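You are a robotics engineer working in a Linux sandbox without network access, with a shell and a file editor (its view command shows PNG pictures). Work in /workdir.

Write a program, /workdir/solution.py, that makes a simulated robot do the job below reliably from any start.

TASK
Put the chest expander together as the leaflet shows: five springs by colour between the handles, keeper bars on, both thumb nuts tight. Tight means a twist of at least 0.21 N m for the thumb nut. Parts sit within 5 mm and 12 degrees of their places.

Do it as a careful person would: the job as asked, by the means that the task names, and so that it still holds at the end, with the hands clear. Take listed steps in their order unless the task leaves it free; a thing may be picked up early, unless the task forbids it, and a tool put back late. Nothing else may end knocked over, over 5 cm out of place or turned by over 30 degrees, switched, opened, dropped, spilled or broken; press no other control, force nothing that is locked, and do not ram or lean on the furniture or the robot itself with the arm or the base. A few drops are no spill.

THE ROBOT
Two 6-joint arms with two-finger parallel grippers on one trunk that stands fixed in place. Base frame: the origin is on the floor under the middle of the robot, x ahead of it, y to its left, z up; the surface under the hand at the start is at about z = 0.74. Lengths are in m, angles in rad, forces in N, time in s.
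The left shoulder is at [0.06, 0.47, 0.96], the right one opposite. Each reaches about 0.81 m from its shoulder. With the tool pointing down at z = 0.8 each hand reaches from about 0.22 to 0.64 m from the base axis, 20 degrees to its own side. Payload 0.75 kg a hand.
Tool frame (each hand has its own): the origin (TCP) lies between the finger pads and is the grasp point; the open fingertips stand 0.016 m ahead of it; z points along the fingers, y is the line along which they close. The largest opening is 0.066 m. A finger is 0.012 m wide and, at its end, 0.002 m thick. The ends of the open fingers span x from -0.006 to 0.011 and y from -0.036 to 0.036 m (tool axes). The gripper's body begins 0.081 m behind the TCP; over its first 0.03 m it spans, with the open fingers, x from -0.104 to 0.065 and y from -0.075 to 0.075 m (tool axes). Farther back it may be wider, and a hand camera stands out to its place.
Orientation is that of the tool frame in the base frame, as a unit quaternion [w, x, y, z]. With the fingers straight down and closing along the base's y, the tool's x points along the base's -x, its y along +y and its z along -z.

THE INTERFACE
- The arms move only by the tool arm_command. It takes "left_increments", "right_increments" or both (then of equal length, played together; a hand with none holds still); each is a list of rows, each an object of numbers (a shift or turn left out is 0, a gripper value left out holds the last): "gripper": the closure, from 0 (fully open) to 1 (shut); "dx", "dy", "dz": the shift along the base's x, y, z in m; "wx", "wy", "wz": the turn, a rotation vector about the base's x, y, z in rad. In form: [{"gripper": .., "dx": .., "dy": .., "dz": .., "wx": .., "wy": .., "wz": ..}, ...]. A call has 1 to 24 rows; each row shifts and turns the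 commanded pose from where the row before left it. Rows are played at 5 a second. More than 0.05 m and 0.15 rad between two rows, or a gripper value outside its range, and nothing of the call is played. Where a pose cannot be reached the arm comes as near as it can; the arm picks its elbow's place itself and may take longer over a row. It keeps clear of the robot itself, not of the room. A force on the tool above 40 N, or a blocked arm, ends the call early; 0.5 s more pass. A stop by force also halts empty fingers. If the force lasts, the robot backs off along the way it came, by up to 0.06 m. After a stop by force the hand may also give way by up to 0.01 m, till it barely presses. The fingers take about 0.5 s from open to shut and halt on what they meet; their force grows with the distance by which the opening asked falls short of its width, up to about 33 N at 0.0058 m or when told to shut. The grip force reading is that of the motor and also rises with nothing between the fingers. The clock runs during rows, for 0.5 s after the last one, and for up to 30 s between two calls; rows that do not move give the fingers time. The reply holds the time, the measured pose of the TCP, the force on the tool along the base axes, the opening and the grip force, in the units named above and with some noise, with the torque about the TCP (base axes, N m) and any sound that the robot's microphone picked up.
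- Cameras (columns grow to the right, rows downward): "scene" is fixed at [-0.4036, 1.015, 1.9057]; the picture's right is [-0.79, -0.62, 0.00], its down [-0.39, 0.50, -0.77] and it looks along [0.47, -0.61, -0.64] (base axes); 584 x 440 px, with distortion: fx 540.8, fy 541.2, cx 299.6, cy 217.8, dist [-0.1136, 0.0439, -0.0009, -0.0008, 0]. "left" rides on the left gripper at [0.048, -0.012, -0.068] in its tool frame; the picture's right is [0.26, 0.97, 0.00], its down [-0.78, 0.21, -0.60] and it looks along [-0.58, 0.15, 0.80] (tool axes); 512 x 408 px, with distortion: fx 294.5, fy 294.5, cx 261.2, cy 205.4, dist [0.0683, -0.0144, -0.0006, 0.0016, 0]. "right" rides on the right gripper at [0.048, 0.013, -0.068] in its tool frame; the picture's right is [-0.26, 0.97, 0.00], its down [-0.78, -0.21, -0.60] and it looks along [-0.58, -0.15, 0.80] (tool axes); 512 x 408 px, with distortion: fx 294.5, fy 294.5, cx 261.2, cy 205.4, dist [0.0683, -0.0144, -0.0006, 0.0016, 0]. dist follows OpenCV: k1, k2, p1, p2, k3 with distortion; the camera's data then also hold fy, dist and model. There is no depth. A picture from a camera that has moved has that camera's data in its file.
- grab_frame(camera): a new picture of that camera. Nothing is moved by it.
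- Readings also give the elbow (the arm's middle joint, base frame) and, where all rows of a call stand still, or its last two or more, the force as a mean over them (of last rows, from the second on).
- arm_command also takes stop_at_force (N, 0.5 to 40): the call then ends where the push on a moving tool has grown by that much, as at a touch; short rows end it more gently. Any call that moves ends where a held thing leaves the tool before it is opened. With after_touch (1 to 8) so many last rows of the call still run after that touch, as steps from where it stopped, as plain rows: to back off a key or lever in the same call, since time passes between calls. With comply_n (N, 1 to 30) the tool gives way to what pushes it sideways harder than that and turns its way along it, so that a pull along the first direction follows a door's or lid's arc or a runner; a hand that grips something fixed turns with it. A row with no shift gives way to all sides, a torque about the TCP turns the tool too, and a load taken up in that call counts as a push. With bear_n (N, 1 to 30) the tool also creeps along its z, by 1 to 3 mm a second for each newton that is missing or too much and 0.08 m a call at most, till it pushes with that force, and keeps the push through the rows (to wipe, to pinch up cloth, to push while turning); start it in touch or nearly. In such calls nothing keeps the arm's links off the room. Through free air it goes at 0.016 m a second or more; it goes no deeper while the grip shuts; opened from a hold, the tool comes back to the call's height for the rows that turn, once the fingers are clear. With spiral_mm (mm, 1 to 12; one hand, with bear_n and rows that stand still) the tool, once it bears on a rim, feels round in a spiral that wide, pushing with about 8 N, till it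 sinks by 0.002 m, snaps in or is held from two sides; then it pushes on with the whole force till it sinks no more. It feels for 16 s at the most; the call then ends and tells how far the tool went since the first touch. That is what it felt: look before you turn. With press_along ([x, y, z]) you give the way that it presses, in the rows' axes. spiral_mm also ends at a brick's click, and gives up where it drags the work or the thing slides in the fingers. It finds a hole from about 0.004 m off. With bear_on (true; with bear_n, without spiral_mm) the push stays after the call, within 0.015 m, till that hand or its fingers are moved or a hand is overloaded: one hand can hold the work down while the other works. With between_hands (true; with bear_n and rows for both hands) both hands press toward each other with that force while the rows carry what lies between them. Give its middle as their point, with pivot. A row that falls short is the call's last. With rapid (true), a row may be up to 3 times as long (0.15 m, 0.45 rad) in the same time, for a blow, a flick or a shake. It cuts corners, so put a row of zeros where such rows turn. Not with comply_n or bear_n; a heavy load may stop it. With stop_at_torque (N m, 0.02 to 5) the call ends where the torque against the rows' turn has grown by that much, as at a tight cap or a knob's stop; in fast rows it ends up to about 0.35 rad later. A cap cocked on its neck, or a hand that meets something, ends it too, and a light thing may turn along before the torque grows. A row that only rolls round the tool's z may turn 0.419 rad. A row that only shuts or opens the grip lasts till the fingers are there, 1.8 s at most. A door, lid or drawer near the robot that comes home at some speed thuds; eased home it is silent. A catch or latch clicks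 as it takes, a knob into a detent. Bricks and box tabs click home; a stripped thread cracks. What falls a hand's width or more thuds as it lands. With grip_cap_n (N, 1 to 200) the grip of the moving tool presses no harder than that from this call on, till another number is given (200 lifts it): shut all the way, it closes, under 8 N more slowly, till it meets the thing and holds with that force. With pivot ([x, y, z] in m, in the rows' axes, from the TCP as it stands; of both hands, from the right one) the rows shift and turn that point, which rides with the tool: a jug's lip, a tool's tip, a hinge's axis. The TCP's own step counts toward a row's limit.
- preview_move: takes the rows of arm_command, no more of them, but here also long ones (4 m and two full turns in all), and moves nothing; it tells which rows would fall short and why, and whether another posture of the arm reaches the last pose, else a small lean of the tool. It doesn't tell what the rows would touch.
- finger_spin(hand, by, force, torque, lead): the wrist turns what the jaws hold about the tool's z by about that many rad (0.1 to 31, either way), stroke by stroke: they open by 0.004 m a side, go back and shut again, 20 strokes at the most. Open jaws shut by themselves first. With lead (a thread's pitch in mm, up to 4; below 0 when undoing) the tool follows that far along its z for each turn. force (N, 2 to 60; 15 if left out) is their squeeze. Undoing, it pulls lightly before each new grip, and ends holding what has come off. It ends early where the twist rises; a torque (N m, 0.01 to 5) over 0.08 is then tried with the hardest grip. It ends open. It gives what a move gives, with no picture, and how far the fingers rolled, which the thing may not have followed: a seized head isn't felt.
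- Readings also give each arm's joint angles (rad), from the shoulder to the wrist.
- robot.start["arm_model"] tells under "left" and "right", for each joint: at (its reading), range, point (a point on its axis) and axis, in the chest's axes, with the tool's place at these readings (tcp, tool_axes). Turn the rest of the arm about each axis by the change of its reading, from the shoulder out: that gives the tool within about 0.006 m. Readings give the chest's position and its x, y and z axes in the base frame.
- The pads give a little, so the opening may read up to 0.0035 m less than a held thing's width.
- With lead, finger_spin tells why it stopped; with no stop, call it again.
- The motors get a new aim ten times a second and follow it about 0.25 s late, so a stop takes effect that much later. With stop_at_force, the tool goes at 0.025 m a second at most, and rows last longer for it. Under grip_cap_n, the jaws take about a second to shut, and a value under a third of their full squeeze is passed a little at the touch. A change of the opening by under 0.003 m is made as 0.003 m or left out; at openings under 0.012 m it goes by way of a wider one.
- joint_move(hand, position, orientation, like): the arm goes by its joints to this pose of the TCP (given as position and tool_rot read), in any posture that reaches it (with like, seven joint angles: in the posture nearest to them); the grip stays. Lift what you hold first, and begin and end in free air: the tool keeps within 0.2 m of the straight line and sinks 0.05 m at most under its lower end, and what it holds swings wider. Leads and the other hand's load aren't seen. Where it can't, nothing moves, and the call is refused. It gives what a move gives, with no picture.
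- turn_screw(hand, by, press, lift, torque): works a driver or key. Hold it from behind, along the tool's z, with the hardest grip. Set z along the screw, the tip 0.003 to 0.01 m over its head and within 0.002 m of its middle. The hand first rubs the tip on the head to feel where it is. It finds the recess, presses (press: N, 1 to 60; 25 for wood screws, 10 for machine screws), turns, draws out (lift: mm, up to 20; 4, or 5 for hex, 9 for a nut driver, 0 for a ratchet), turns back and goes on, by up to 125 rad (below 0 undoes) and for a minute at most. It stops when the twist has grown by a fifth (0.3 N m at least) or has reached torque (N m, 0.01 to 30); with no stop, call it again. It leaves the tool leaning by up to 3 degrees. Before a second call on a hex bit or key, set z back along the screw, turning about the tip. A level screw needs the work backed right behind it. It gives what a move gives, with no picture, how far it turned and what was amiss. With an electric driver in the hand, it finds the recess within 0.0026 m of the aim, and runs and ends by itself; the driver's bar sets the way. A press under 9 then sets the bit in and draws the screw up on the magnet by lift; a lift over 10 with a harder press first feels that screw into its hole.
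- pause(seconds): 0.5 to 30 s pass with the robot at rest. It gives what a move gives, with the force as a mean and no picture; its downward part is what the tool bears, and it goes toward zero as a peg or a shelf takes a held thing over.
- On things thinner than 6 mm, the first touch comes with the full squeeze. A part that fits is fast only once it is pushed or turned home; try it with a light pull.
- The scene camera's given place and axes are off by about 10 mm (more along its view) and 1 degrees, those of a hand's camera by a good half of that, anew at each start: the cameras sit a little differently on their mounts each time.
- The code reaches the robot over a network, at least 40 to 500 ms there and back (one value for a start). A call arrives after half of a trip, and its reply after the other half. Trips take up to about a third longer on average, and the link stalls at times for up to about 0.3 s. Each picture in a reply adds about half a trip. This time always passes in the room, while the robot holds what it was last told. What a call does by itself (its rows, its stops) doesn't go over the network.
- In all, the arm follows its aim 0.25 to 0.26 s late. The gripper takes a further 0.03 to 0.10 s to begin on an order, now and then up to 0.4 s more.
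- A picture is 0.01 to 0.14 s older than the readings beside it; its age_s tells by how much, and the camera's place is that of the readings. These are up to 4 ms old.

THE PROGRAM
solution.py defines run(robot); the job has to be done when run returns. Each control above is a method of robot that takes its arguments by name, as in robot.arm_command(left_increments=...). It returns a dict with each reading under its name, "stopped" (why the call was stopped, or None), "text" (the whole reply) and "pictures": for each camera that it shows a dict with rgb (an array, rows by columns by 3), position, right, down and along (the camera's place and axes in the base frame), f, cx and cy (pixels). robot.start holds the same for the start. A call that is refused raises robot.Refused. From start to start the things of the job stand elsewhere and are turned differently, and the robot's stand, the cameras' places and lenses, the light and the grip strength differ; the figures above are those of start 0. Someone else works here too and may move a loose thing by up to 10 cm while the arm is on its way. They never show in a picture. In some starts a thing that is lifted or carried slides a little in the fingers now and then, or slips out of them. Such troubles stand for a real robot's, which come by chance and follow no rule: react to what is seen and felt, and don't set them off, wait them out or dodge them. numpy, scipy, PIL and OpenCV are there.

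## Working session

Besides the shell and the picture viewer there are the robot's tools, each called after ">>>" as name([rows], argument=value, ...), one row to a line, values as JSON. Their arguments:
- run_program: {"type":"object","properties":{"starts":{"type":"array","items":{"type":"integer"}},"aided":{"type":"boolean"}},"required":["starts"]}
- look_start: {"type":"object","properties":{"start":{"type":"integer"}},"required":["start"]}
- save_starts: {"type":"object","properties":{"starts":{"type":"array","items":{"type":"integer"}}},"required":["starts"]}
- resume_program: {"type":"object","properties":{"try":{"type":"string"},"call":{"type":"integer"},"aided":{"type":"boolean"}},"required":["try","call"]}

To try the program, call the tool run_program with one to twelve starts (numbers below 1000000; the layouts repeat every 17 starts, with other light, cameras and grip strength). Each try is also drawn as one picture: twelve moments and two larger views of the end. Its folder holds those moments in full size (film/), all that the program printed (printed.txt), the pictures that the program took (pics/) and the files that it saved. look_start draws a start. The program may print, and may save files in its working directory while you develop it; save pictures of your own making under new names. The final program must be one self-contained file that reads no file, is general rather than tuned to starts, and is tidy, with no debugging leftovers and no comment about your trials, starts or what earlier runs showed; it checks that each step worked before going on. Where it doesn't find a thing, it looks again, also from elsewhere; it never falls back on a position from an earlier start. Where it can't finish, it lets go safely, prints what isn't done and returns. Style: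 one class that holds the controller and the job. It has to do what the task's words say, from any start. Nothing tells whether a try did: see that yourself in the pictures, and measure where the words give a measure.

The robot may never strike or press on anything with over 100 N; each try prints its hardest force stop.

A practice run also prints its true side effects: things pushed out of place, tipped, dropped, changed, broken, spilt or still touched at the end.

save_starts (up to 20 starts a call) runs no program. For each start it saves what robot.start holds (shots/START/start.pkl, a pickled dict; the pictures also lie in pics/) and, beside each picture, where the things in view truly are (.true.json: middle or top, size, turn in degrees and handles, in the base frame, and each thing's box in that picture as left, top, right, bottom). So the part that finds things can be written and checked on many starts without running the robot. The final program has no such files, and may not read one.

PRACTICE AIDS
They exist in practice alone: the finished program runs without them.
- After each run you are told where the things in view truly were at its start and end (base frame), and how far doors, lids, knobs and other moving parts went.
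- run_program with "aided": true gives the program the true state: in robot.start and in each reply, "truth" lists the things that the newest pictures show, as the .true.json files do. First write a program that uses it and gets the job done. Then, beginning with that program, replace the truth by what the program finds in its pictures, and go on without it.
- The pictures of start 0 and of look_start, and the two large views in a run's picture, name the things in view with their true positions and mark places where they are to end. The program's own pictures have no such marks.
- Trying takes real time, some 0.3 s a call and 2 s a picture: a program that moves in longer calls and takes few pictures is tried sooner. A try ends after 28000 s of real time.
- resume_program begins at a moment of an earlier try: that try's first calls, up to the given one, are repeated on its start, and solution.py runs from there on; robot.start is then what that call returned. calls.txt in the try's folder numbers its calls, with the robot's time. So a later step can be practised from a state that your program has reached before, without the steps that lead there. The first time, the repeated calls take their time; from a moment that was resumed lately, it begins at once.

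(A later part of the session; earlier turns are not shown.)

```bash
cd /workdir; cat src/c_motion.py src/d_survey.py
```

```text
    # ---------------------------------------------------------------------------------- moving

    def call(self, control, **arguments):
        reply = self.absorb(getattr(self.robot, control)(**arguments))
        for arm in self.arms if reply["stopped"] else ():
            arm.aim, arm.adrift = arm.joints + self.SAG, True
        return reply

    def reach(self, arm, goal, elbow=0.5):
        """The joint readings that put the tool truly at the goal, or None if the arm cannot take that pose well."""
        bearing = -np.arctan2(*(goal[:3, 3] - arm.points[1])[1::-1])
        seed = np.array([arm.side * bearing, 0, 1.2, 0, 1.4, arm.side * (bearing + yaw_of(goal) + np.pi)])
        joints = solve(arm, frame(-arm.shift) @ goal, seed + arm.offsets)
        if joints is None:
            return None
        joints = joints - arm.offsets
        joints[5] = wrap(joints[5])
        inside = (joints > arm.limits[:, 0] + 0.06).all() and (joints < arm.limits[:, 1] - 0.06).all()
        return joints if inside and joints[2] > elbow and abs(joints[3]) < 1.5 and joints[4] > 0.25 else None

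    def move(self, arm, goal, pace=1.0, touch=False):
        target = self.reach(arm, goal, elbow=0.3)
        if target is None:
            raise RuntimeError(f"the {arm.name} hand cannot reach {goal[:3, 3].round(2)}")
        self.drive(arm, target - arm.play * np.exp(-np.abs(target - arm.joints) / 0.03), pace, touch)

    def drive(self, arm, target, pace=1.0, touch=False):
        """Takes the tool along a straight line to these joint readings, aiming past each joint's friction."""
        start = arm.joints
        begin, end = chain(arm, start)[0], chain(arm, target)[0]
        span = max(np.linalg.norm(end[:3, 3] - begin[:3, 3]) / 0.04, np.abs(target - start).max() / 0.11)
        count = int(np.ceil(1.5 * span / pace + 1e-6))
        rows, before, aim = [], start, chain(arm, arm.aim)[0]
        for share in 0.5 - 0.5 * np.cos(np.pi * np.arange(1, count + 1) / count):
            joints = start + share * (target - start)
            on_line = frame((begin + share * (end - begin))[:3, 3], chain(arm, joints)[0][:3, :3])
            straight = solve(arm, on_line, joints)
            joints = straight if straight is not None and straight[2] > 0.3 else joints
            sense = np.sign(joints - before) * (np.abs(joints - start) > 0.001)
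            before, arm.aim = joints, joints + arm.bias + arm.band * sense
            rows += self.rows(aim, chain(arm, arm.aim)[0])
            aim = chain(arm, arm.aim)[0]
        for first in range(0, len(rows), 24):
            stopped = self.call("arm_command", **{arm.name + "_increments": rows[first:first + 24]})["stopped"]
            if stopped:
                raise RuntimeError(stopped)
        error, far = target - arm.joints, np.abs(target - start).max() > 0.1
        if np.abs(error).max() > 0.15:
            arm.aim, arm.adrift = arm.joints + self.SAG, True
            raise RuntimeError(f"the {arm.name} arm does not follow")
        if not touch:
            arm.bias = arm.bias + error * (0.9 if far else 0.3)
            arm.band = np.clip(arm.band + error * sense * (0.03 if far else 0.15), 0.5 * self.BAND, 1.6 * self.BAND)

    @staticmethod
    def rows(begin, end):
        change = np.r_[end[:3, 3] - begin[:3, 3], twist(end @ inverse(begin))[3:]]
        count = int(max(np.linalg.norm(change[:3]) / 0.049, np.linalg.norm(change[3:]) / 0.148)) + 1
        return [dict(zip(("dx", "dy", "dz", "wx", "wy", "wz"), map(float, change / count))) for _ in range(count)]

    def miss(self, arm, goal, points=((0, 0, 0.012),)):
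        """How far these points of the tool are from where the goal would put them."""
        return carry(self.tool(arm), points) - carry(goal, points)

    def nudge(self, arm, goal, points=((0, 0, 0.012),), touch=False, pace=1.0):
        """A small correction. A heavy joint takes part only if it gains more than its sticking costs."""
        tool, twists = self.tool(arm), self.tool_rates(arm)[:, arm.at_offsets]
        weights = np.array([1, 1, 0.5]) / np.sqrt(len(points))
        rates = np.vstack([(twists[:3] + np.cross(twists[3:].T, point).T) * weights[:, None]
                           for point in carry(tool, points)] + [0.04 * twists[3:]])
        gap = np.r_[(-self.miss(arm, goal, points) * weights).ravel(), 0.04 * twist(goal @ inverse(tool))[3:]]
        options = []
        for heavy in itertools.product((0, 1), repeat=3):
            used = np.array(heavy + (1, 1, 1))
            change = np.linalg.lstsq(rates * used, gap, rcond=None)[0]
            cost = np.square(gap - rates @ change).sum() + np.square(rates * used * 0.0025).sum()
            options.append((cost, heavy, change))
        self.drive(arm, arm.joints + min(options)[2], pace, touch)

    def settle(self, arm, goal, within, points=((0, 0, 0.012),), height=0.0015, tries=10):
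        """Corrects the pose until the points are close enough to their places, or the tool proves to be held up."""
        bias, held_up = arm.bias, 0
        for _ in range(tries):
            miss = self.miss(arm, goal, points)
            if np.linalg.norm(miss[:, :2], axis=1).max() < within and abs(miss[:, 2].mean()) < height:
                return True
            held_up = held_up + 1 if miss[:, 2].mean() > height else 0
            if held_up > 3:
                break
            self.nudge(arm, goal, points)
        arm.bias = bias
        return False

    def roll(self, arm, angle, rate=0.4, still=0, **options):
        """Turns the wrist alone, clockwise as seen from above. Tells why it was stopped, if it was."""
        count = min(int(abs(angle) / rate) + 1, 24)
        row = dict(zip(("wx", "wy", "wz"), map(float, -arm.side * chain(arm, arm.aim)[1][3:, 5] * angle / count)))
        arm.aim = arm.aim - (0, 0, 0, 0, 0, arm.side * angle)
        rows = [row] * count + [{"dx": 0.0}] * still
        return self.call("arm_command", **{arm.name + "_increments": rows}, **options)["stopped"]

    @staticmethod
    def wound(arm):
        """How far the wrist stands anticlockwise of the middle of its range."""
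        return arm.side * arm.joints[5]

    def relax(self, arm):
        """Takes back any push, so that the tool stays where it is when the fingers open."""
        self.drive(arm, arm.joints, touch=True)

    def grip(self, arm, width, **options):
        closure, arm.shut = float(np.clip(1 - width / self.OPEN, 0, 1)), width == 0
        self.call("arm_command", **{arm.name + "_increments": [{"gripper": closure}]}, **options)

    def look(self, arm, *wanted):
        """Takes a picture at rest and learns from it. Tells whether the first wanted part was made out."""
        self.view = self.masked(arm, self.picture(arm))
        return self.study(self.view, wanted)

    def viewpoint(self, arm, spot, distance, yaw=np.pi, tilts=(0, 0.25, 0.5)):
        """A tool pose within reach from which the camera has the spot above the middle of its picture."""
        for tilt, swing in itertools.product(tilts, (0, 0.4, -0.4, 0.8, -0.8)):
            pose = downward((0, 0, 0), yaw + swing, tilt)
            pose = frame(spot - carry(pose @ arm.mount, distance * np.array([0, -0.28, 0.96]))) @ pose
            if self.reach(arm, pose) is not None:
                return pose
        return None

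    def aloft(self, arm, pose):
        """The pose at a height that clears everything on the table, drawn in if the arm cannot reach so far.
        A spring goes higher, since it may swing down in the fingers."""
        pose = raised(pose, max(self.CLEAR + 0.05 * (arm.part in self.springs) - pose[2, 3], 0))
        inward = (arm.points[1] - pose[:3, 3]) * (1, 1, 0)
        options = (frame(share * inward) @ pose for share in (0, 0.02, 0.04, 0.08))
        return next((option for option in options if self.reach(arm, option, 0.35) is not None), pose)

    def travel(self, arm, goal, pace=1.0):
        """Goes to a pose, by way of a safe height unless it is near."""
        here = self.tool(arm)
        if np.linalg.norm((goal - here)[:2, 3]) > 0.03 or np.linalg.norm(twist(inverse(here) @ goal)[3:]) > 0.3:
            self.make_room(arm, goal)
            self.rise(arm)
            above = self.aloft(arm, goal)
            if above[2, 3] > goal[2, 3] + 0.01:
                self.move(arm, above, pace)
        self.move(arm, goal, pace)

    def make_room(self, arm, goal):
        """Sends the other hand to its side if it is in the way."""
        other = self.other(arm)
        gaps = np.linspace(self.tool(arm)[:2, 3], goal[:2, 3], 9) - self.tool(other)[:2, 3]
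        if np.linalg.norm(gaps, axis=1).min() < 0.235 or (arm.side * gaps[:, 1]).min() < 0.12:
            self.rest(other)

    def release(self, arm):
        """Opens the fingers round a nut on its stud or a handle on the table."""
        self.relax(arm)
        for handle in self.handles:
            if handle.holder is arm:
                self.hand_over(handle, None)
                self.shake([handle], 0.003)
                self.rests(handle, TABLE)
        self.grip(arm, 0.048, grip_cap_n=200)

    def rise(self, arm):
        if arm.shut and not arm.part:
            self.release(arm)
        above = self.aloft(arm, self.tool(arm))
        if above[2, 3] > self.tool(arm)[2, 3] + 0.01:
            self.move(arm, above, pace=0.5)

    def rest(self, arm):
        """Takes a hand to its side. An arm whose aim is no longer well known is given a new one there."""
        self.rise(arm)
        self.move(arm, downward((0.36, arm.side * 0.45, 1.0), np.pi))
        if arm.adrift:
            pose = chain(arm, arm.joints + self.SAG)[0]
            arm.aim, arm.bias, arm.adrift = arm.joints + self.SAG, self.SAG, False
            self.call("joint_move", hand=arm.name, position=pose[:3, 3].tolist(), like=self.reply[arm.name + "_joint angles"],
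                      orientation=np.roll(Rotation.from_matrix(pose[:3, :3]).as_quat(), 1).tolist())

    # ---------------------------------------------------------------------------- the overview

    def calibrate(self, arm):
        """Shows a camera its own fingers before several backgrounds."""
        images = []
        for swing, y in ((0, 0.35), (0.8, 0.35), (-0.8, 0.3), (0, 0.15), (0.8, 0.45), (-0.4, 0.5), (1.4, 0.25)):
            if not arm.calibrated:
                self.travel(arm, downward((0.36, arm.side * y, 1.05), np.pi + arm.side * swing))
                images.append(self.picture(arm))
                if len(images) > 2:
                    self.find_fingers(arm, images)
        if not arm.calibrated:
            raise RuntimeError(f"the {arm.name} camera does not show its fingers")

    def survey(self):
        """Finds all parts, calibrates both arms on them and maps the bare table."""
        views = []

        def look_from(arm, pose, parts):
            if pose is not None:
                self.travel(arm, pose)
                self.look(arm, *parts)
                views.append((arm, arm.joints, SimpleNamespace(image=self.view.image, valid=self.view.valid, lens=arm.lens)))

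        lots = self.handles + self.keepers + self.nuts, self.springs
        for arm, board, parts in zip(self.arms, self.boards, lots):
            self.calibrate(arm)
            for x, y, z in itertools.product((0.33, 0.42, 0.25), (0.35, 0.25, 0.45), (1.08, 1.0)):
                if board.pose is None:
                    look_from(arm, downward((x, arm.side * y, z), np.pi), [board])
            if board.pose is None:
                raise RuntimeError(f"the {board.name} is not to be seen")
            for x, y, distance, swing in ((0, 0, 0.38, 0), (-0.04, 0.05, 0.3, 0.5), (0.02, 0, 0.3, -0.5),
                                          (-0.05, -0.17, 0.36, 0), (-0.1, -0.3, 0.42, -0.2)):
                spot = board.pose[:3, 3] + (x, arm.side * y, 0)
                shared = self.handles if arm is self.right and y < -0.1 else []
                look_from(arm, self.viewpoint(arm, spot, distance, np.pi + arm.side * swing), [board] + parts + shared)
        for part in self.parts:
            if part.pose is None:
                self.find(part)
        self.map_table(views)

    def relate(self, handle):
        """Takes one picture of a handle together with the spring board, which ties the two arms' views together."""
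        pose = self.viewpoint(self.right, 0.55 * handle.pose[:3, 3] + 0.45 * self.boards[1].pose[:3, 3], 0.42)
        if pose is not None:
            self.travel(self.right, pose)
            self.look(self.right, handle, self.boards[1])

    def find(self, part, afresh=False):
        """Seeks a part, first about where it was last seen, then over both halves of the table.
        A new place counts once two pictures agree on it."""
        spots = [] if part.pose is None else [np.r_[part.pose[:2, 3], TABLE]] * 2
        if afresh:
            self.forget(part, None)
        middle = (self.boards[0].pose[:3, 3] + self.boards[1].pose[:3, 3]) / 2
        side = -1 if part in self.springs else 1
        spots += [middle + (x, half * y, 0) for half in (side, -side) for y in (0.33, 0.13, 0.48) for x in (-0.07, 0.08)]
        sightings = []
        for k, spot in enumerate(spots):
            for distance, swing in ((0.3, 0.35), (0.24, -0.45)):
                arm = min(self.arms, key=lambda arm: self.distance(arm, spot[:2]))
                pose = self.viewpoint(arm, spot, distance, np.pi - swing * (-1) ** k)
                if pose is None:
                    break
                self.travel(arm, pose)
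                if part.pose is not None and self.look(arm, part):
                    return
                self.forget(part, None)
                if not self.look(arm, part):
                    break
                spot = part.pose[:3, 3]
                if any(np.linalg.norm(spot - seen) < 0.012 for seen in sightings):
                    return
                sightings.append(spot)
                self.forget(part, None)
        raise RuntimeError(f"a {part.name} is not to be seen")

    @staticmethod
    def footprint(parts, poses=None, margin=0.0):
        """The cells of the map that these parts cover."""
        cells = np.zeros(MAP_SIZE[::-1], np.uint8)
        for part, pose in zip(parts, poses or [part.pose for part in parts]):
            (x0, y0, _), (x1, y1, _) = part.model.low - margin, part.model.high + margin
            corners = carry(pose, [(x0, y0, 0), (x1, y0, 0), (x1, y1, 0), (x0, y1, 0)])[:, :2]
            cv2.fillConvexPoly(cells, np.rint((corners - MAP_CORNER) / MAP_PITCH).astype(np.int32), 1)
        return cells > 0

    def map_table(self, views):
        """Marks the cells that have the table's own colour, or that only a part or a board covers."""
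        covered = self.footprint(self.parts, margin=0.012)
        around = self.footprint(self.boards, margin=0.05) & ~covered
        votes = np.zeros(covered.shape)
        for arm, joints, view in views:
            camera = frame(arm.shift) @ chain(arm, joints + arm.offsets)[0] @ arm.mount
            view.image = cv2.GaussianBlur(view.image, (0, 0), 1.2)
            image, valid = from_above(view, camera, TABLE, MAP_CORNER, MAP_SIZE, MAP_PITCH)
            if (valid & around).sum() > 200:
                ratio = np.log(image.clip(5) / np.median(image[valid & around], axis=0))
                alike = (np.ptp(ratio, axis=2) < 0.17) & (np.abs(ratio.mean(2) + 0.05) < 0.45)
                votes += valid * np.where(alike, 1.5, -1)
        bare = cv2.morphologyEx((votes > 0).astype(np.uint8), cv2.MORPH_OPEN, np.ones((3, 3)))
        count, labels = cv2.connectedComponents(bare)
        bare = np.isin(labels, [k for k in range(1, count) if (labels[around] == k).sum() > 50])
        hull = np.zeros(bare.shape, np.uint8)
        cv2.fillConvexPoly(hull, cv2.convexHull(np.argwhere(bare | self.footprint(self.boards))[:, ::-1].astype(np.int32)), 1)
        self.table = cv2.morphologyEx((bare | covered).astype(np.uint8), cv2.MORPH_CLOSE, np.ones((5, 5))) & hull > 0
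```

```bash
cd /workdir; cat src/e_handle.py src/z_dev.py
```

```text
    # ------------------------------------------------------------------- taking and laying down

    @staticmethod
    def level(pose):
        return flat(*pose[:3, 3], yaw_of(pose))

    def grasp_frame(self, part):
        """The part's pose as the holds are reckoned from it: a spring's roll and a doubtful slant do not count."""
        if part.holder and not part.model.period:
            axis = part.holder.hold.pose[:3, :3] @ part.pose[:3, 2]
            slant = np.cross((0, 0, 1), axis) * (axis[2] < 0.997)
            return frame(part.pose[:3, 3], part.holder.hold.pose[:3, :3].T @ turn(slant))
        if part in self.springs:
            along = part.pose[:3, 0]
            across = np.cross(part.holder.hold.pose[2, :3] if part.holder else (0, 0, 1), along)
            across /= np.linalg.norm(across)
            return frame(part.pose[:3, 3], np.c_[along, across, np.cross(along, across)])
        return self.level(part.pose) if not part.holder and part.pose[2, 2] > 0.998 else part.pose

    def carrying(self, arm, goal, rise=0.0):
        """The tool pose that has the held part so far above the goal."""
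        return raised(goal, rise) @ inverse(self.grasp_frame(arm.part))

    @staticmethod
    def alike(part, pose):
        """All poses in which the part would lie just as in this one."""
        return [pose @ flat(0, 0, 0, yaw) for yaw in np.arange(0, 6.2, part.model.period or np.pi / 6)]

    def crowded(self, part, tool, width):
        """Whether the opened fingers would meet another part."""
        points = np.array([(x * (1 + rise / 25), side * (width / 2 + thick * (0.002 + rise * 4.5e-4)), 0.016 - rise * 1e-3)
                           for x in (-0.004, 0.003, 0.01) for side in (1, -1) for thick in (0, 1) for rise in (0, 6, 12, 20, 30)])
        return any(inside(other.model, carry(inverse(other.pose) @ tool, points), 5e-4) for other in self.parts
                   if other is not part and other not in self.boards and other.pose is not None and not other.holder)

    def ways(self, arm, part, start, goal):
        """The cost of each hold for carrying a part from start to goal, and the goal's best form for it."""
        poses = np.array([hold.pose for hold in part.model.holds])
        goals = self.alike(part, goal)
        there = np.array([strain(arm, goal @ poses) for goal in goals])
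        costs = np.array([hold.cost for hold in part.model.holds]) + strain(arm, start @ poses) + there.min(0)
        return costs, [goals[k] for k in there.argmin(0)]

    def best_way(self, part, goal, arm, suits=lambda hold, end: True, wary=True, start=None):
        """Hold and goal for one carry, or None if the arm cannot do it. Unless wary, it may brush a neighbour."""
        start = self.grasp_frame(part) if start is None else start
        costs, goals = self.ways(arm, part, start, goal)
        for cost, hold, end in sorted(zip(costs, part.model.holds, goals), key=lambda option: option[0]):
            poses = [raised(pose @ hold.pose, rise) for pose in (start, end) for rise in (0, 0.08)]
            if (cost < np.inf and suits(hold, end) and all(self.reach(arm, pose, 0.42) is not None for pose in poses)
                    and not (wary and self.crowded(part, poses[0], hold.width + 0.008))):
                return SimpleNamespace(cost=cost, arm=arm, hold=hold, goal=end)
        return None

    def free_poses(self, model, height, ignored, yaws, rank, margin, count=12):
        """For each heading, the best-ranked places where a model fits on the bare table."""
        others = [part for part in self.parts if part not in ignored and part.pose is not None and not part.holder]
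        free = (self.table & ~self.footprint(others, margin=margin)).astype(np.uint8)
        for yaw in yaws:
            (x0, y0, _), (x1, y1, _) = model.low, model.high
            corners = carry(flat(0, 0, 0, yaw), [(x0, y0, 0), (x1, y0, 0), (x1, y1, 0), (x0, y1, 0)])[:, :2] / MAP_PITCH
            half = int(np.abs(corners).max()) + 1
            kernel = cv2.fillConvexPoly(np.zeros((2 * half + 1,) * 2, np.uint8), np.rint(corners + half).astype(np.int32), 1)
            places = MAP_CORNER + MAP_PITCH * np.argwhere(cv2.erode(free, kernel, borderValue=0))[:, ::-1]
            for k in np.argsort(rank(places, yaw))[:count * 4:4]:
                yield flat(*places[k], height, yaw)

    def exposure(self, places):
        """How near these places are to the edge of the known table, over which a dropped part could roll."""
        inland = cv2.distanceTransform(self.table.astype(np.uint8), cv2.DIST_L2, 5) * MAP_PITCH
        columns, rows = np.rint((places - MAP_CORNER) / MAP_PITCH).astype(int).T
        return np.maximum(1 - inland[rows, columns] / 0.12, 0) ** 2

    def distance(self, arm, places):
        return np.linalg.norm(places - arm.points[1][:2], axis=-1)

    def stopover(self, part, goal, first, last, limit):
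        """A way for the first arm to a free place from which the last arm takes the part on at less than this cost."""
        start = self.grasp_frame(part)
        height, yaws = TABLE + 0.0075 * (part in self.springs), np.arange(0, part.model.period or 0.1, np.pi / 6)
        risk = 1.0 if part.kind in ("nut", "spring") else 0.3

        def rank(places, _):
            far = np.maximum(self.distance(first, places), self.distance(last, places)).clip(0.55)
            return far + 0.06 * risk * self.exposure(places) + 0.05 * np.linalg.norm(places - start[:2, 3], axis=1)

        def cost(pose):
            carries = self.ways(first, part, start, pose)[0].min() + self.ways(last, part, pose, goal)[0].min()
            return carries + risk * self.exposure(pose[:2, 3])

        poses = [pose for pose in self.free_poses(grown(part.model, 0.011), height, [part], yaws, rank, 0.015)
                 if self.off(part, pose) > 0.02]
        for wary, pose in itertools.product((True, False), sorted(poses, key=cost)[:12]):
            way = self.best_way(part, pose, first, wary=wary)
            onward = way and self.best_way(part, goal, last, wary=wary, start=pose)
            if onward and onward.cost < limit:
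                return way
        return None

    def approach(self, arm, part, hold, opening):
        """Brings the fingers to a hold, after a look from above and another from close by."""
        model, goal = part.model, self.grasp_frame(part) @ hold.pose
        for rise in (0.08, 0.022):
            self.travel(arm, raised(goal, rise))
            if not self.look(arm, part):
                part.missing = True
                raise RuntimeError("it is not where it was")
            if part.model is not model:
                raise RuntimeError("it lies another way up")
            before, goal = goal, self.grasp_frame(part) @ hold.pose
            if np.abs(twist(inverse(before) @ goal) / ([0.012] * 3 + [0.12] * 3)).max() > 1:
                raise RuntimeError("it has been moved")
        self.grip(arm, opening)
        self.settle(arm, raised(goal, 0.018), 0.0015, height=0.003)
        self.move(arm, raised(goal, 0.003))
        self.settle(arm, goal, 0.001, height=0.001, tries=5)
        self.shake([part], 0.0005)
        if np.linalg.norm(self.miss(arm, goal)) > 0.0035:
            raise RuntimeError("the fingers do not get to it")

    def grasp(self, part, way):
        """Shuts the fingers on a part."""
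        arm, hold = way.arm, way.hold
        self.approach(arm, part, hold, hold.width + 0.012)
        self.grip(arm, 0.0)
        self.report("gripped", part, mm(arm.width), six(inverse(self.grasp_frame(part) @ hold.pose) @ self.tool(arm)))
        if not -0.005 < arm.width - hold.width < 0.003:
            self.grip(arm, hold.width + 0.012)
            raise RuntimeError("the fingers missed it")
        # The shut fingers have centred the part and squared it to their faces.
        tips = self.tool(arm) @ frame(TIP)
        off = twist(inverse(tips) @ self.grasp_frame(part) @ hold.pose @ frame(TIP))
        off *= (0, 1, 0, 0, 0, part.model.period > 0)
        off[3] = 0 if hold.round else np.arcsin((inverse(tips) @ part.pose)[1, 2])
        self.forget(part, frame(TIP) @ step(-off) @ inverse(tips) @ part.pose)
        part.holder, arm.part, arm.hold = arm, part, hold
        self.doubt[part.at, part.at] += self.slid(part, 1.0)

    def pick(self, part, way):
        if part.pose[2, 3] < TABLE + BOARD + 0.003:
            part.home = self.level(part.pose)
        self.grasp(part, way)
        self.move(way.arm, raised(self.tool(way.arm), 0.035), pace=0.4)
        if part in self.springs:
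            self.rise(way.arm)
            self.check_hold(way.arm)

    def check_hold(self, arm, *others):
        """Checks by the opening and by a picture that the part is in the hand, and learns how it sits there."""
        part = arm.part
        if arm.width < arm.hold.width - 0.006:
            raise RuntimeError("it has slipped out")
        seen = self.look(arm, part, *others)
        self.report("held", part, mm(arm.width), six(part.pose @ arm.hold.pose))
        return seen

    def let_go(self, arm, margin=0.004):
        """Opens a little, rises clear, and only then opens wide."""
        part, arm.part = arm.part, None
        self.hand_over(part, None)
        self.shake([part], 0.0008, 0.002)
        self.grip(arm, arm.hold.width + 2 * margin)
        self.move(arm, raised(self.tool(arm), 0.03), pace=0.4)
        self.grip(arm, self.OPEN)
        self.move(arm, raised(self.tool(arm), 0.04))

    def lower(self, arm, goal):
        """Takes the held part down to its place. If it has swung in the fingers, its low end is set down first
        and the hand comes down about that end."""
        part, swung = arm.part, arm.part.pose
        swing = np.arcsin(np.cross(arm.hold.pose[2, :3], self.grasp_frame(part)[:3, 2])[1])
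        if abs(swing) < 0.14:
            self.move(arm, self.carrying(arm, goal, 0.007), pace=0.5)
            return
        part.pose = frame(TIP, (0, -swing, 0)) @ frame(-TIP) @ swung
        end = self.carrying(arm, goal, 0.003)
        lowest = part.model.points[carry(end @ swung, part.model.points)[:, 2].argmin()]
        self.report("swung", part, np.degrees(swing))
        self.move(arm, frame(carry(end @ part.pose, lowest) - carry(end @ swung, lowest)) @ end, pace=0.5)
        self.move(arm, end, pace=0.3)

    def lay(self, arm, goal, within=0.002, watched=False, sliding=False):
        """Lays the held part down; goal() tells where. The other hand's camera may help."""
        part = arm.part
        if sliding:
            self.move(arm, raised(self.tool(arm), 0.004), pace=0.5)
            self.check_hold(arm)
        else:
            above = raised(goal() @ arm.hold.pose, 0.04)
            self.travel(arm, self.aloft(arm, above) if part in self.springs else above, pace=0.7)
            self.check_hold(arm)
            self.lower(arm, goal())
        if watched:
            self.look(self.other(arm), *self.handles)
        corners = carry(part.pose, np.array([part.model.low, part.model.high]) * (1, 1, 0))
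        self.settle(arm, self.carrying(arm, goal(), 0.0025), within, corners, 0.001)
        self.report("laid", part, six(inverse(goal()) @ self.place(part)), self.reply[arm.name + "_contact_force"])
        self.let_go(arm)
        self.rests(part, goal()[2, 3])
        part.missing = not self.look(arm, part)
        self.report("lies", part, six(inverse(goal()) @ self.place(part)))

    def rests(self, part, height, within=0.0002):
        """Tells the filter that a part has come to lie level at this height."""
        self.shake([part], 0, 0.01)
        self.fuse(lambda: (part.pose, adjoint(inverse(part.pose)) @ self.place_rates(part)),
                  flat(*part.pose[:2, 3], height, yaw_of(part.pose)), spread(0, 0, 1, 0.1, 0.1, 0) / within ** 2)

    def off(self, part, goal):
        """How far the rim of a part is from where the goal would have it."""
        corners = np.array(list(itertools.product(*zip(part.model.low, part.model.high))))
        if not part.model.period:
            return np.linalg.norm(part.pose[:3, 3] - goal[:3, 3])
        return min(np.linalg.norm(carry(part.pose, corners) - carry(pose, corners), axis=1).max()
                   for pose in self.alike(part, goal))

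    def bring(self, part, goal, arm, within=0.002, watched=False):
        """One carry toward a place on the table: to the place itself, or else to a stopover on the way there."""
        near = self.off(part, goal()) < 0.018 or part in self.handles and any(map(self.is_seated, self.springs))
        way = self.best_way(part, goal(), arm, lambda hold, end: not near or np.trace(inverse(end) @ part.pose) > 3)
        if not way or way.cost > 1:
            for first in sorted(self.arms, key=lambda first: self.distance(first, part.pose[:2, 3])):
                detour = self.stopover(part, goal(), first, arm, way.cost - 0.3 if way else np.inf)
                if detour:
                    self.report("stopover", part, first.name, six(detour.goal), detour.hold.tilt, detour.hold.lean)
                    self.pick(part, detour)
                    self.lay(first, lambda: detour.goal)
                    return
        if not way:
            raise RuntimeError(f"a {part.name} is out of reach")
        turned = inverse(goal()) @ way.goal
        if watched:
            self.watch(self.other(arm))
        (self.grasp if near else self.pick)(part, way)
        self.lay(arm, lambda: goal() @ turned, within, watched, near)

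    def room(self, places, yaw):
        """How far the expander would stay from the boards, with its middle at these places."""
        own, gaps = turn((0, 0, yaw))[:2, :2], []
        for board in self.boards:
            axes = np.c_[own, board.pose[:2, :2]]
            extent = WHOLE.high[:2] @ np.abs(own.T @ axes) + board.model.high[:2] @ np.abs(board.pose[:2, :2].T @ axes)
            gaps.append((np.abs((places - board.pose[:2, 3]) @ axes) - extent).max(-1))
        return np.minimum(*gaps)

    def choose_site(self):
        """The middle of the expander, x toward the left handle: on bare table, each stud well within an arm's reach."""
        def rank(places, yaw):
            half, room = 0.12 * np.array([np.cos(yaw), np.sin(yaw)]), self.room(places, yaw)
            far = np.maximum(self.distance(self.left, places + half), self.distance(self.right, places - half))
            tight = 0.008 / np.maximum(room, 0.002) + 1000 * np.maximum(0.002 - room, 0)
            return far + np.maximum((far - 0.53) / 0.04, 0) ** 3 + tight + 1.5 * abs(yaw - np.pi / 2)

        options, yaws = [], np.radians(np.arange(30, 151, 2))
        for overhang in (0, 0.008, 0.016):
            core = grown(WHOLE, np.array([0, -overhang, 0]))
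            options += [(rank(pose[:2, 3], yaw_of(pose)) + 40 * overhang, pose)
                        for pose in self.free_poses(core, TABLE, self.parts, yaws, rank, 0.0, 1)]
        if not options:
            raise RuntimeError("there is no room on the table")
        return min(options, key=lambda option: option[0])[1]

    def parking(self, part, arm):
        """A free place beside the work, well within an arm's reach."""
        def rank(places, _):
            aside, far = np.linalg.norm(places - self.site[:2, 3], axis=-1), self.distance(arm, places)
            return (np.abs(far - 0.42) + 0.1 * aside + 0.5 * self.exposure(places)
                    + 10 * np.maximum(0.3 - aside, 0) + 10 * np.maximum(far - 0.54, 0))

        options = [(rank(pose[:2, 3], yaw) - 20 * room, pose) for yaw in (np.pi / 2, 0) for room in (0.02, 0.004)
                   for pose in self.free_poses(grown(part.model, room), TABLE, [part], [yaw], rank, 0.01, 1)]
        if not options:
            raise RuntimeError("there is no room on the table")
        return min(options, key=lambda option: option[0])[1]


import pickle, time, traceback, builtins
_log=open('log.txt','w') if __name__!='dev' else None
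def print(*a):
    builtins.print(*a,file=_log,flush=True)
T0=time.time()
np.set_printoptions(suppress=True, linewidth=220)
def overlay(job,view,scale=1):
    im=cv2.resize(np.clip(view.image,0,255).astype(np.uint8),None,fx=scale,fy=scale,interpolation=cv2.INTER_CUBIC)
    job.stage(view)
    for p in job.parts:
        if p.pose is None: continue
        T=inverse(job.camera(view.arm))@job.place(p); ch=outline(p.model,inverse(T)[:3,3]); P=carry(T,p.model.points[ch]); P=P[job.in_sight(view,P,view.things)]
        for u in project(view,P): im[min(int((u[1]+.5)*scale),im.shape[0]-1),min(int((u[0]+.5)*scale),im.shape[1]-1)]=(0,255,0) if id(p) in view.fits else (255,0,255)
    return im
def mm(x): return (np.asarray(x)*1e3).round(1)
def six(T): t=twist(T); return np.r_[t[:3]*1e3,np.degrees(t[3:])].round(1)
OLD_GAINS={}
def undistort(arm,picture): return cv2.remap(picture["rgb"].astype(np.float32), *arm.grid, cv2.INTER_CUBIC, None, cv2.BORDER_REPLICATE)
class Dev(Expander):
    calls=0; looks=0; moves=None; keep=True
    def __init__(s,robot):
        super().__init__(robot); s._models=[p.model for p in s.parts]+[s.barred]+s.attitudes[1:]+[s.bars[1]]
    def state(s):
        d={k:v for k,v in s.__dict__.items() if k not in('robot','view','moves','reply','_models','keep','undone','start0','limit','attitudes','bars')}
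        import io
        f=io.BytesIO(); p=pickle.Pickler(f); big={id(q):('model',i) for i,q in enumerate(s._models)}; big.update({id(a.grid):('grid',i) for i,a in enumerate(s.arms)})
        p.persistent_id=lambda o: big.get(id(o)); p.dump(d); return f.getvalue()
    def restore(s,b):
        import io
        u=pickle.Unpickler(io.BytesIO(b)); u.persistent_load=lambda k: s._models[k[1]] if k[0]=='model' else s.arms[k[1]].grid
        s.__dict__.update(u.load())
        for a in s.arms:
            if not hasattr(a,'gains'): a.gains=OLD_GAINS.get(a.name)
    def call(s,control,**a):
        s.calls+=1; r=super().call(control,**a)
        if s.moves is None: s.moves=[]
        s.moves.append(dict(call=s.calls,control=control,stopped=r['stopped'],**{a.name:dict(q=a.joints,aim=a.aim,bias=a.bias,F=r[a.name+'_contact_force'],M=r[a.name+'_moment'],part=bool(a.part)) for a in s.arms}))
        if r['stopped']: print('  STOP',s.calls,r['stopped'][:200])
        if 'sound' in r['text'].lower() or 'heard' in r['text'].lower(): print('  SOUND',s.calls,[l for l in r['text'].split('\n') if 'sound' in l.lower() or 'heard' in l.lower()])
        return r
    def drive(s,arm,target,*a,**k):
        q0=arm.joints; ok=super().drive(arm,target,*a,**k)
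        if s.moves is None: s.moves=[]
        s.moves.append(dict(h=arm.name,q0=q0,q=arm.joints,aim=arm.aim,target=target,a=a,bias=arm.bias,band=arm.band,k=k,F=s.reply[arm.name+'_contact_force']))
        return ok
    def picture(s,arm):
        s.call("pause", seconds=0.5); picture=s.robot.grab_frame(camera=arm.name)["pictures"][arm.name]
        s.calls+=1; s.looks+=1
        if s.keep: pickle.dump(dict(state=s.state(),arm=arm.name,picture=picture),open(f'L{s.calls:04d}.pkl','wb'))
        return undistort(arm,picture)
    def study(s,v,wanted=()):
        ok=super().study(v,wanted)
        print(f'   L{s.calls}',v.arm.name[0],'ok' if ok else 'FAIL',' '.join(f"{'*' if p in wanted else ''}{p.name[:2]}"+(f"{v.fits[id(p)].support*100:.0f}/{getattr(v.fits[id(p)],'level','n')}/{getattr(v.fits[id(p)],'surprise',0):.0f}" if id(p) in v.fits else '--') for p in s.parts if id(p) in v.fits or p in wanted))
        cv2.imwrite(f'L{s.calls:04d}.jpg',overlay(s,v)[...,::-1],[1,92]); return ok
    def report(s,what,part,*a): print(s.calls,what,part.name,*a)
    limit=7000
    def next_step(s,failures):
        if time.time()-T0>s.limit: raise TimeoutError('dev limit')
        s.mark(str(s.calls)); finish(s); print('STEP',s.lap()); super().next_step(failures)
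    def plan(s):
        super().plan(); print('site',six(s.site)); cv2.imwrite('map.png',draw_map(s)[...,::-1])
    def tq(s,arm): return round(-float(chain(arm,arm.joints)[0][:3,2]@s.reply[arm.name+'_moment']),3)
    def lap(s): return f"t {s.reply['clock']:.0f} wall {time.time()-T0:.0f}"
    def mark(s,name):
        pickle.dump(dict(state=s.state(),start={k:v for k,v in s.start0.items() if k!='truth'}),open(f'M_{name}.pkl','wb')); print('MARK',name,s.calls,'t',s.reply['clock'])
def begin(robot,resume=None,cls=None):
    cls=cls or Dev
    if resume:
        old_gains(resume.rsplit('/',1)[0]); d=pickle.load(open(resume,'rb')); job=cls(SimpleNamespace(start=d['start'])); job.restore(d['state']); job.robot=robot; job.start0=d['start']
        job.call('pause',seconds=0.5)
    else:
        job=cls(robot); job.start0=robot.start; pickle.dump(robot.start,open('start.pkl','wb'))
    return job
def finish(job): pickle.dump(job.moves,open('moves.pkl','wb'))

def draw_map(s,extra=()):
    im=np.zeros(s.table.shape+(3,),np.uint8); im[s.table]=(120,120,120); im[s.footprint(s.boards)]=(200,180,130); im[s.footprint([p for p in s.parts if p not in s.boards and not p.holder])]=(255,60,60)
    for e in extra: im[e]=(60,200,255)
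    for a in s.arms: cv2.circle(im,tuple(np.rint((a.points[1][:2]-MAP_CORNER)/MAP_PITCH).astype(int)),int(0.595/MAP_PITCH),(0,255,0),1)
    return im.transpose(1,0,2)[::-1,::-1]
def old_gains(run):
    import glob
    OLD_GAINS.clear()
    for f in sorted(glob.glob(run+'/L*.pkl'))[:14]:
        d=pickle.load(open(f,'rb'))
        if d['arm'] not in OLD_GAINS: OLD_GAINS[d['arm']]=white_balance(d['picture']['rgb'].astype(np.float32))
def load(run,n,cls=None):
    old_gains(run)
    d=pickle.load(open(f'{run}/L{n:04d}.pkl','rb')); s=(cls or Dev)(SimpleNamespace(start=pickle.load(open(run+'/start.pkl','rb')))); s.restore(d['state']); s.keep=False
    arm=s.left if d['arm']=='left' else s.right
    im=undistort(arm,d['picture'])
    if arm.gains is None: arm.gains=white_balance(im)
    return s,s.masked(arm,im)
```

```bash
cd /workdir; sed -n 1,300p src/f_job.py
```

```text
    # -------------------------------------------------------------- handles, springs and keepers

    def watch(self, arm):
        """Points an arm's camera along the springs, from beyond the pegs of its handle."""
        handle = arm.handle.pose
        pose = self.viewpoint(arm, carry(handle, (0, 0, 0.02)), 0.2, yaw_of(handle) + np.pi, (0.4, 0.25))
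        if pose is None:
            raise RuntimeError("the handle is out of reach")
        if np.abs(twist(inverse(pose) @ self.tool(arm)) / ([0.015] * 3 + [0.1] * 3)).max() > 1:
            self.travel(arm, pose)

    def inspect(self, *parts):
        """Looks at both handles and at these parts from both ends of the expander."""
        unseen = self.handles + list(parts)
        for arm in self.arms:
            self.watch(arm)
            self.grip(arm, self.OPEN)
            self.look(arm, *self.handles, *[part for part in parts if part is not self.other(arm).nut])
            unseen = [part for part in unseen if id(part) not in self.view.fits]
        self.miss_parts(unseen)

    @staticmethod
    def miss_parts(parts):
        for part in parts:
            part.missing = not part.holder
        if parts:
            raise RuntimeError(f"a {parts[0].name} cannot be made out")

    def first_place(self):
        return self.site @ flat(0.12, 0, 0, np.pi)

    def put_first(self):
        """Lays the first handle at the site, which is chosen anew by all that has been seen so far."""
        self.site = self.choose_site()
        self.bring(self.handles[0], self.first_place, self.left, 0.001)
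        if not self.handles[0].missing:
            self.relate(self.handles[0])

    def is_first_laid(self):
        """Whether the first handle is at the site and leaves room for the second; each try asks for less room."""
        middle = self.level(self.handles[0].pose) @ flat(0.12, 0, 0)
        return (self.off(self.handles[0], self.first_place()) < 0.015
                and self.room(middle[:2, 3], yaw_of(middle)) > 0.004 - 0.001 * self.tries["the first handle"])

    def turn_first(self):
        """Turns the first handle toward the second, to which springs already tie it."""
        first, second = (handle.pose[:3, 3] for handle in self.handles)
        self.bring(self.handles[0], lambda: flat(*first, np.arctan2(*(second - first)[1::-1])), self.left, 0.001)

    def facing(self):
        """The second handle's place."""
        return self.level(self.handles[0].pose) @ flat(0.24, 0, 0, np.pi)

    def pegs(self, spring):
        """Where the spring's eyes belong: right, then left."""
        y = 0.028 * (self.springs.index(spring) - 2)
        return np.array([carry(arm.handle.pose, (0, arm.side * y, 0.01125)) for arm in (self.right, self.left)])

    def span(self, spring):
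        """By how much the spring's pegs are farther apart than its eyes."""
        return np.linalg.norm(np.diff(self.pegs(spring), axis=0)) - 0.24

    def mismatch(self):
        """How far the pegs are from a spring's length apart; sideways counts half."""
        second, place = self.handles[1].pose, self.facing()
        return max(*[abs(self.span(spring)) for spring in self.springs], np.linalg.norm((second - place)[:3, 3]) / 2,
                   0.02 * abs(wrap(yaw_of(second) - yaw_of(place))))

    def seat(self, part):
        """The part's pose in the finished expander."""
        if part in self.springs:
            right, left = self.pegs(part)
            return flat(*(left + right) / 2, np.arctan2(*(left - right)[1::-1]))
        lot, height = (self.keepers, 0.0125) if part in self.keepers else (self.nuts, 0.022)
        return self.level(self.handles[lot.index(part)].pose) @ flat(0, 0, height)

    def is_seated(self, part):
        """Whether a part is on its pegs; a nut may still be high on its stud."""
        if part not in self.parts:
            return True
        if part.pose is None or part.holder:
            return False
        if part in self.springs:
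            eyes = carry(part.pose, EYES)
            return min(np.linalg.norm(order - self.pegs(part), axis=1).max() for order in (eyes, eyes[::-1])) < 0.005
        if part in self.nuts:
            x, y, z = (inverse(self.seat(part)) @ part.pose)[:3, 3]
            return np.hypot(x, y) < 0.004 and z < 0.0098
        return self.off(part, raised(self.seat(part), 0.002)) < 0.005

    def way_to_seat(self, part, arm):
        """The way for an arm to take a part straight to its seat: nuts held upright, springs by their right end."""
        seat = self.seat(part)

        def suits(hold, end):
            if part in self.springs:
                return (inverse(seat) @ end @ hold.pose)[0, 3] < -0.07
            return not hold.lean and (part in self.keepers or not hold.tilt)

        return self.best_way(part, seat, arm, suits)

    def in_the_way(self, part):
        work = self.footprint([SimpleNamespace(model=WHOLE)], [self.site])
        return (self.footprint([part], margin=0.01) & work).any()

    def park(self, part, arm):
        """One carry toward a free place near an arm. Tells whether the part has got there."""
        spot = self.slots(part)[0] if part in self.springs else self.parking(part, arm)
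        self.bring(part, lambda: spot, arm)
        return not part.missing and self.off(part, spot) < 0.015

    def topple(self, keeper):
        """Takes a keeper bar that stands on its side to a free place and pushes it over there."""
        arm = min(self.arms, key=lambda arm: self.distance(arm, keeper.pose[:2, 3]))
        if self.park(keeper, arm):
            push = min(keeper.model.pushes, key=lambda push: push.cost + strain(arm, keeper.pose @ push.pose))
            self.approach(arm, keeper, push, 0.004)
            self.move(arm, frame(0.026 * keeper.pose[:3, 0]) @ self.tool(arm), pace=0.15)
            self.rise(arm)
            self.grip(arm, self.OPEN)
            self.find(keeper, afresh=True)

    def mate(self, part, arm, marks, entry, depth, bite):
        """Picks a part and lowers it over its pegs, from the entry's height over its seat to the depth, bite by bite."""
        way, other = self.way_to_seat(part, arm), self.other(arm)
        if way is None:
            raise RuntimeError("it is out of reach")
        turned = inverse(self.seat(part)) @ way.goal
        handles, seen = (arm.handle, (other if part in self.springs else arm).handle), set()
        self.pick(part, way)
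        if part not in self.nuts:
            self.watch(other)

        def goal(rise):
            pose = self.carrying(arm, self.seat(part) @ turned, rise)
            if pose[2, 2] > -0.85 or abs(part.pose[1, 2] - arm.hold.pose[2, 1]) > 0.35:
                raise RuntimeError("it sits askew in the hand")
            return pose

        def gaps():
            return carry(self.place(part), marks) - carry(self.seat(part) @ turned, marks)

        def observe(what, *needed):
            seen.discard(id(part))
            self.check_hold(arm, arm.handle)
            seen.update(self.view.fits)
            if part not in self.nuts:
                self.look(other, part, *self.handles)
                seen.update(self.view.fits)
            self.report(what, part, mm(gaps()).ravel(), six(part.pose @ arm.hold.pose))
            self.miss_parts([thing for thing in (part, *needed) if id(thing) not in seen])
            if part in self.springs and abs(self.span(part)) > 0.003:
                raise RuntimeError("the handles have shifted")

        self.travel(arm, self.aloft(arm, goal(0.075)), pace=0.6)
        observe("high")
        self.move(arm, goal(entry + 0.02), pace=0.6)
        for _ in range(4):
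            observe("over")
            self.move(arm, goal(entry + 0.007), pace=0.5)
            for _ in range(3):
                self.settle(arm, goal(entry + 0.003), 0.001, carry(part.pose, marks), tries=6)
                observe("hover", *handles)
                if np.linalg.norm(gaps()[:, :2], axis=1).max() < 0.0017:
                    break
            self.settle(arm, goal(entry + 0.003), 0.0007, carry(part.pose, marks), 0.002)
            aside = np.eye(4)
            for k in range(8):
                target = max(depth, min(gaps()[:, 2].mean(), entry) - bite)
                self.nudge(arm, aside @ goal(target), carry(part.pose, marks), touch=True, pace=0.1)
                height = gaps()[:, 2].mean()
                self.report("lowered", part, mm(gaps()).ravel(), self.reply[arm.name + "_contact_force"])
                if height < depth + 0.003:
                    break
                if height > target + 0.6 * bite:
                    aside = frame(turn((0, 0, 2.4 * k))[0] * 0.0004 * np.sqrt(k))
                    self.settle(arm, aside @ goal(height + 0.002), 0.0007, carry(part.pose, marks), tries=4)
            self.doubt[part.at, part.at] += self.slid(part, 0.5)
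            observe("down")
            if np.linalg.norm(gaps()[:, :2], axis=1).max() < 0.004 and gaps()[:, 2].max() < depth + 0.0043 and (
                    part in self.springs or self.place(part)[2, 2] > 0.99):
                return
            self.move(arm, raised(self.tool(arm), entry + 0.012 - gaps()[:, 2].min()), pace=0.4)
        raise RuntimeError("it does not go on")

    def put_on(self, part, arm, marks, entry):
        self.mate(part, arm, marks, entry, 0.002, 0.006)
        self.let_go(arm)
        part.missing = not self.look(arm, part, *self.handles)
        self.report("sits", part, six(inverse(self.seat(part)) @ part.pose), self.is_seated(part), mm(self.mismatch()))

    def put_spring(self, spring):
        self.put_on(spring, self.right, EYES, 0.023 if spring is self.springs[2] else 0.012)

    def put_keeper(self, arm):
        """Puts a keeper bar on, if all springs prove to be on. What is then fixed needs no place of its own."""
        if all(keeper in self.parts for keeper in self.keepers):
            self.inspect(*self.springs)
            self.report("inspected", arm.keeper, [self.is_seated(spring) for spring in self.springs])
            if not all(map(self.is_seated, self.springs)):
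                raise RuntimeError("a spring is off its pegs")
        if not self.is_seated(arm.keeper):
            self.put_on(arm.keeper, arm, HOLES, 0.0205)
        if arm.keeper.missing or not self.is_seated(arm.keeper):
            raise RuntimeError("it does not lie on its pegs")
        self.parts.remove(arm.keeper)
        arm.handle.model = self.barred
        if self.other(arm).keeper not in self.parts:
            self.table &= ~self.footprint(self.springs, margin=0.02)
            self.parts = [part for part in self.parts if part not in self.springs]

    # -------------------------------------------------------------------------------- the nuts

    def start_nut(self, arm):
        """Sets a nut on its stud and gives it a first turn while pressing."""
        self.mate(arm.nut, arm, np.zeros((1, 3)), 0.0115, 0.0055, 0.003)
        self.hand_over(arm.nut, None)
        arm.part = None
        if self.tool(arm)[2, 2] < -0.995:
            self.roll(arm, min(self.wound(arm) + 2.9, 2.0), 0.25)
        self.grip(arm, 0.048)
        self.rise(arm)
        self.shake([arm.handle], 0.002)
        self.shake([arm.nut], 0.002, 0.002)
        arm.nut.missing = not self.look(arm, arm.nut, arm.handle)
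        self.report("started", arm.nut, six(inverse(self.seat(arm.nut)) @ arm.nut.pose))

    def steady(self, arm):
        """Holds a handle by its grip, so that the other hand can turn a nut against it."""
        way = self.best_way(arm.handle, arm.handle.pose, arm, lambda hold, end: not hold.tilt and not hold.lean)
        if way is None:
            raise RuntimeError("the handle is out of reach")
        self.grasp(arm.handle, way)
        arm.part = None
        self.relax(arm)

    def tie(self, arm):
        """Tells the filter that a nut sits upright on its stud."""
        def expect():
            rates = self.place_rates(arm.nut) - self.place_rates(arm.handle)
            return inverse(arm.handle.pose) @ arm.nut.pose, adjoint(inverse(arm.nut.pose)) @ rates

        pose = expect()[0]
        self.fuse(expect, flat(0, 0, pose[2, 3], yaw_of(pose)), spread(1 / 0.0003, 1 / 0.0003, 0, 1 / 0.01, 1 / 0.01, 0))

    def jostle(self, arm, held=False):
        """Allows for a nut and its handle having moved together; while held, the nut has followed the fingers."""
        shift = frame((carry(self.tool(arm), self.NUT) - arm.nut.pose[:3, 3]) * (held, held, 0))
        arm.nut.pose, arm.handle.pose = shift @ arm.nut.pose, shift @ arm.handle.pose
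        self.shake([arm.nut], 0.003, 0.0015)
        self.shake([arm.handle], 0.003)
        self.rests(arm.handle, TABLE, 0.001)
        self.tie(arm)

    def see_nut(self, arm):
        """Looks at a nut on its stud, or at least at its handle."""
        if not self.look(arm, arm.nut, arm.handle) and id(arm.handle) not in self.view.fits:
            self.miss_parts([arm.nut, arm.handle])
        self.check_nut(arm)

    def check_nut(self, arm):
        if not self.is_seated(arm.nut):
            arm.down = False
            raise RuntimeError("it is not on its stud")
        self.tie(arm)

    def height(self, nut):
        return (nut.pose - self.seat(nut))[2, 3]

    def nut_pose(self, arm, yaw):
        """The tool pose for turning a nut, with the fingertips clear of the keeper."""
        x, y, z = self.seat(arm.nut)[:3, 3]
        return downward((x, y, max(z, arm.nut.pose[2, 3])), yaw) @ frame(-self.NUT)

    def take_nut(self, arm, wound, force):
        """Winds the open hand back, centres it on the nut and shuts it."""
        self.roll(arm, self.wound(arm) - wound)
        self.see_nut(arm)
        goal = self.nut_pose(arm, yaw_of(self.tool(arm)))
        self.settle(arm, goal, 0.0012, tries=6)
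        self.relax(arm)
        self.report("take", arm.nut, mm(self.height(arm.nut)), mm(carry(inverse(self.tool(arm)), arm.nut.pose[:3, 3])), six(arm.handle.pose), self.lap())
        if np.linalg.norm(self.miss(arm, goal)) > 0.005:
            raise RuntimeError("the fingers do not get to it")
        self.grip(arm, 0.0, grip_cap_n=force)
        if not 0.021 < arm.width < 0.03:
            raise RuntimeError("the fingers missed it")

    def leave_nut(self, arm):
        self.jostle(arm, held=True)
        self.release(arm)

    def come_to_nut(self, arm):
        """Takes hold of the far handle with the other hand, and lowers the open fingers round a nut."""
        self.steady(self.other(arm))
        yaw = yaw_of(arm.handle.pose) + np.pi
        self.travel(arm, raised(self.nut_pose(arm, yaw), 0.02))
        self.grip(arm, 0.048)
        arm.drag = arm.drag or np.mean([self.inch(arm) for _ in range(10)])
```

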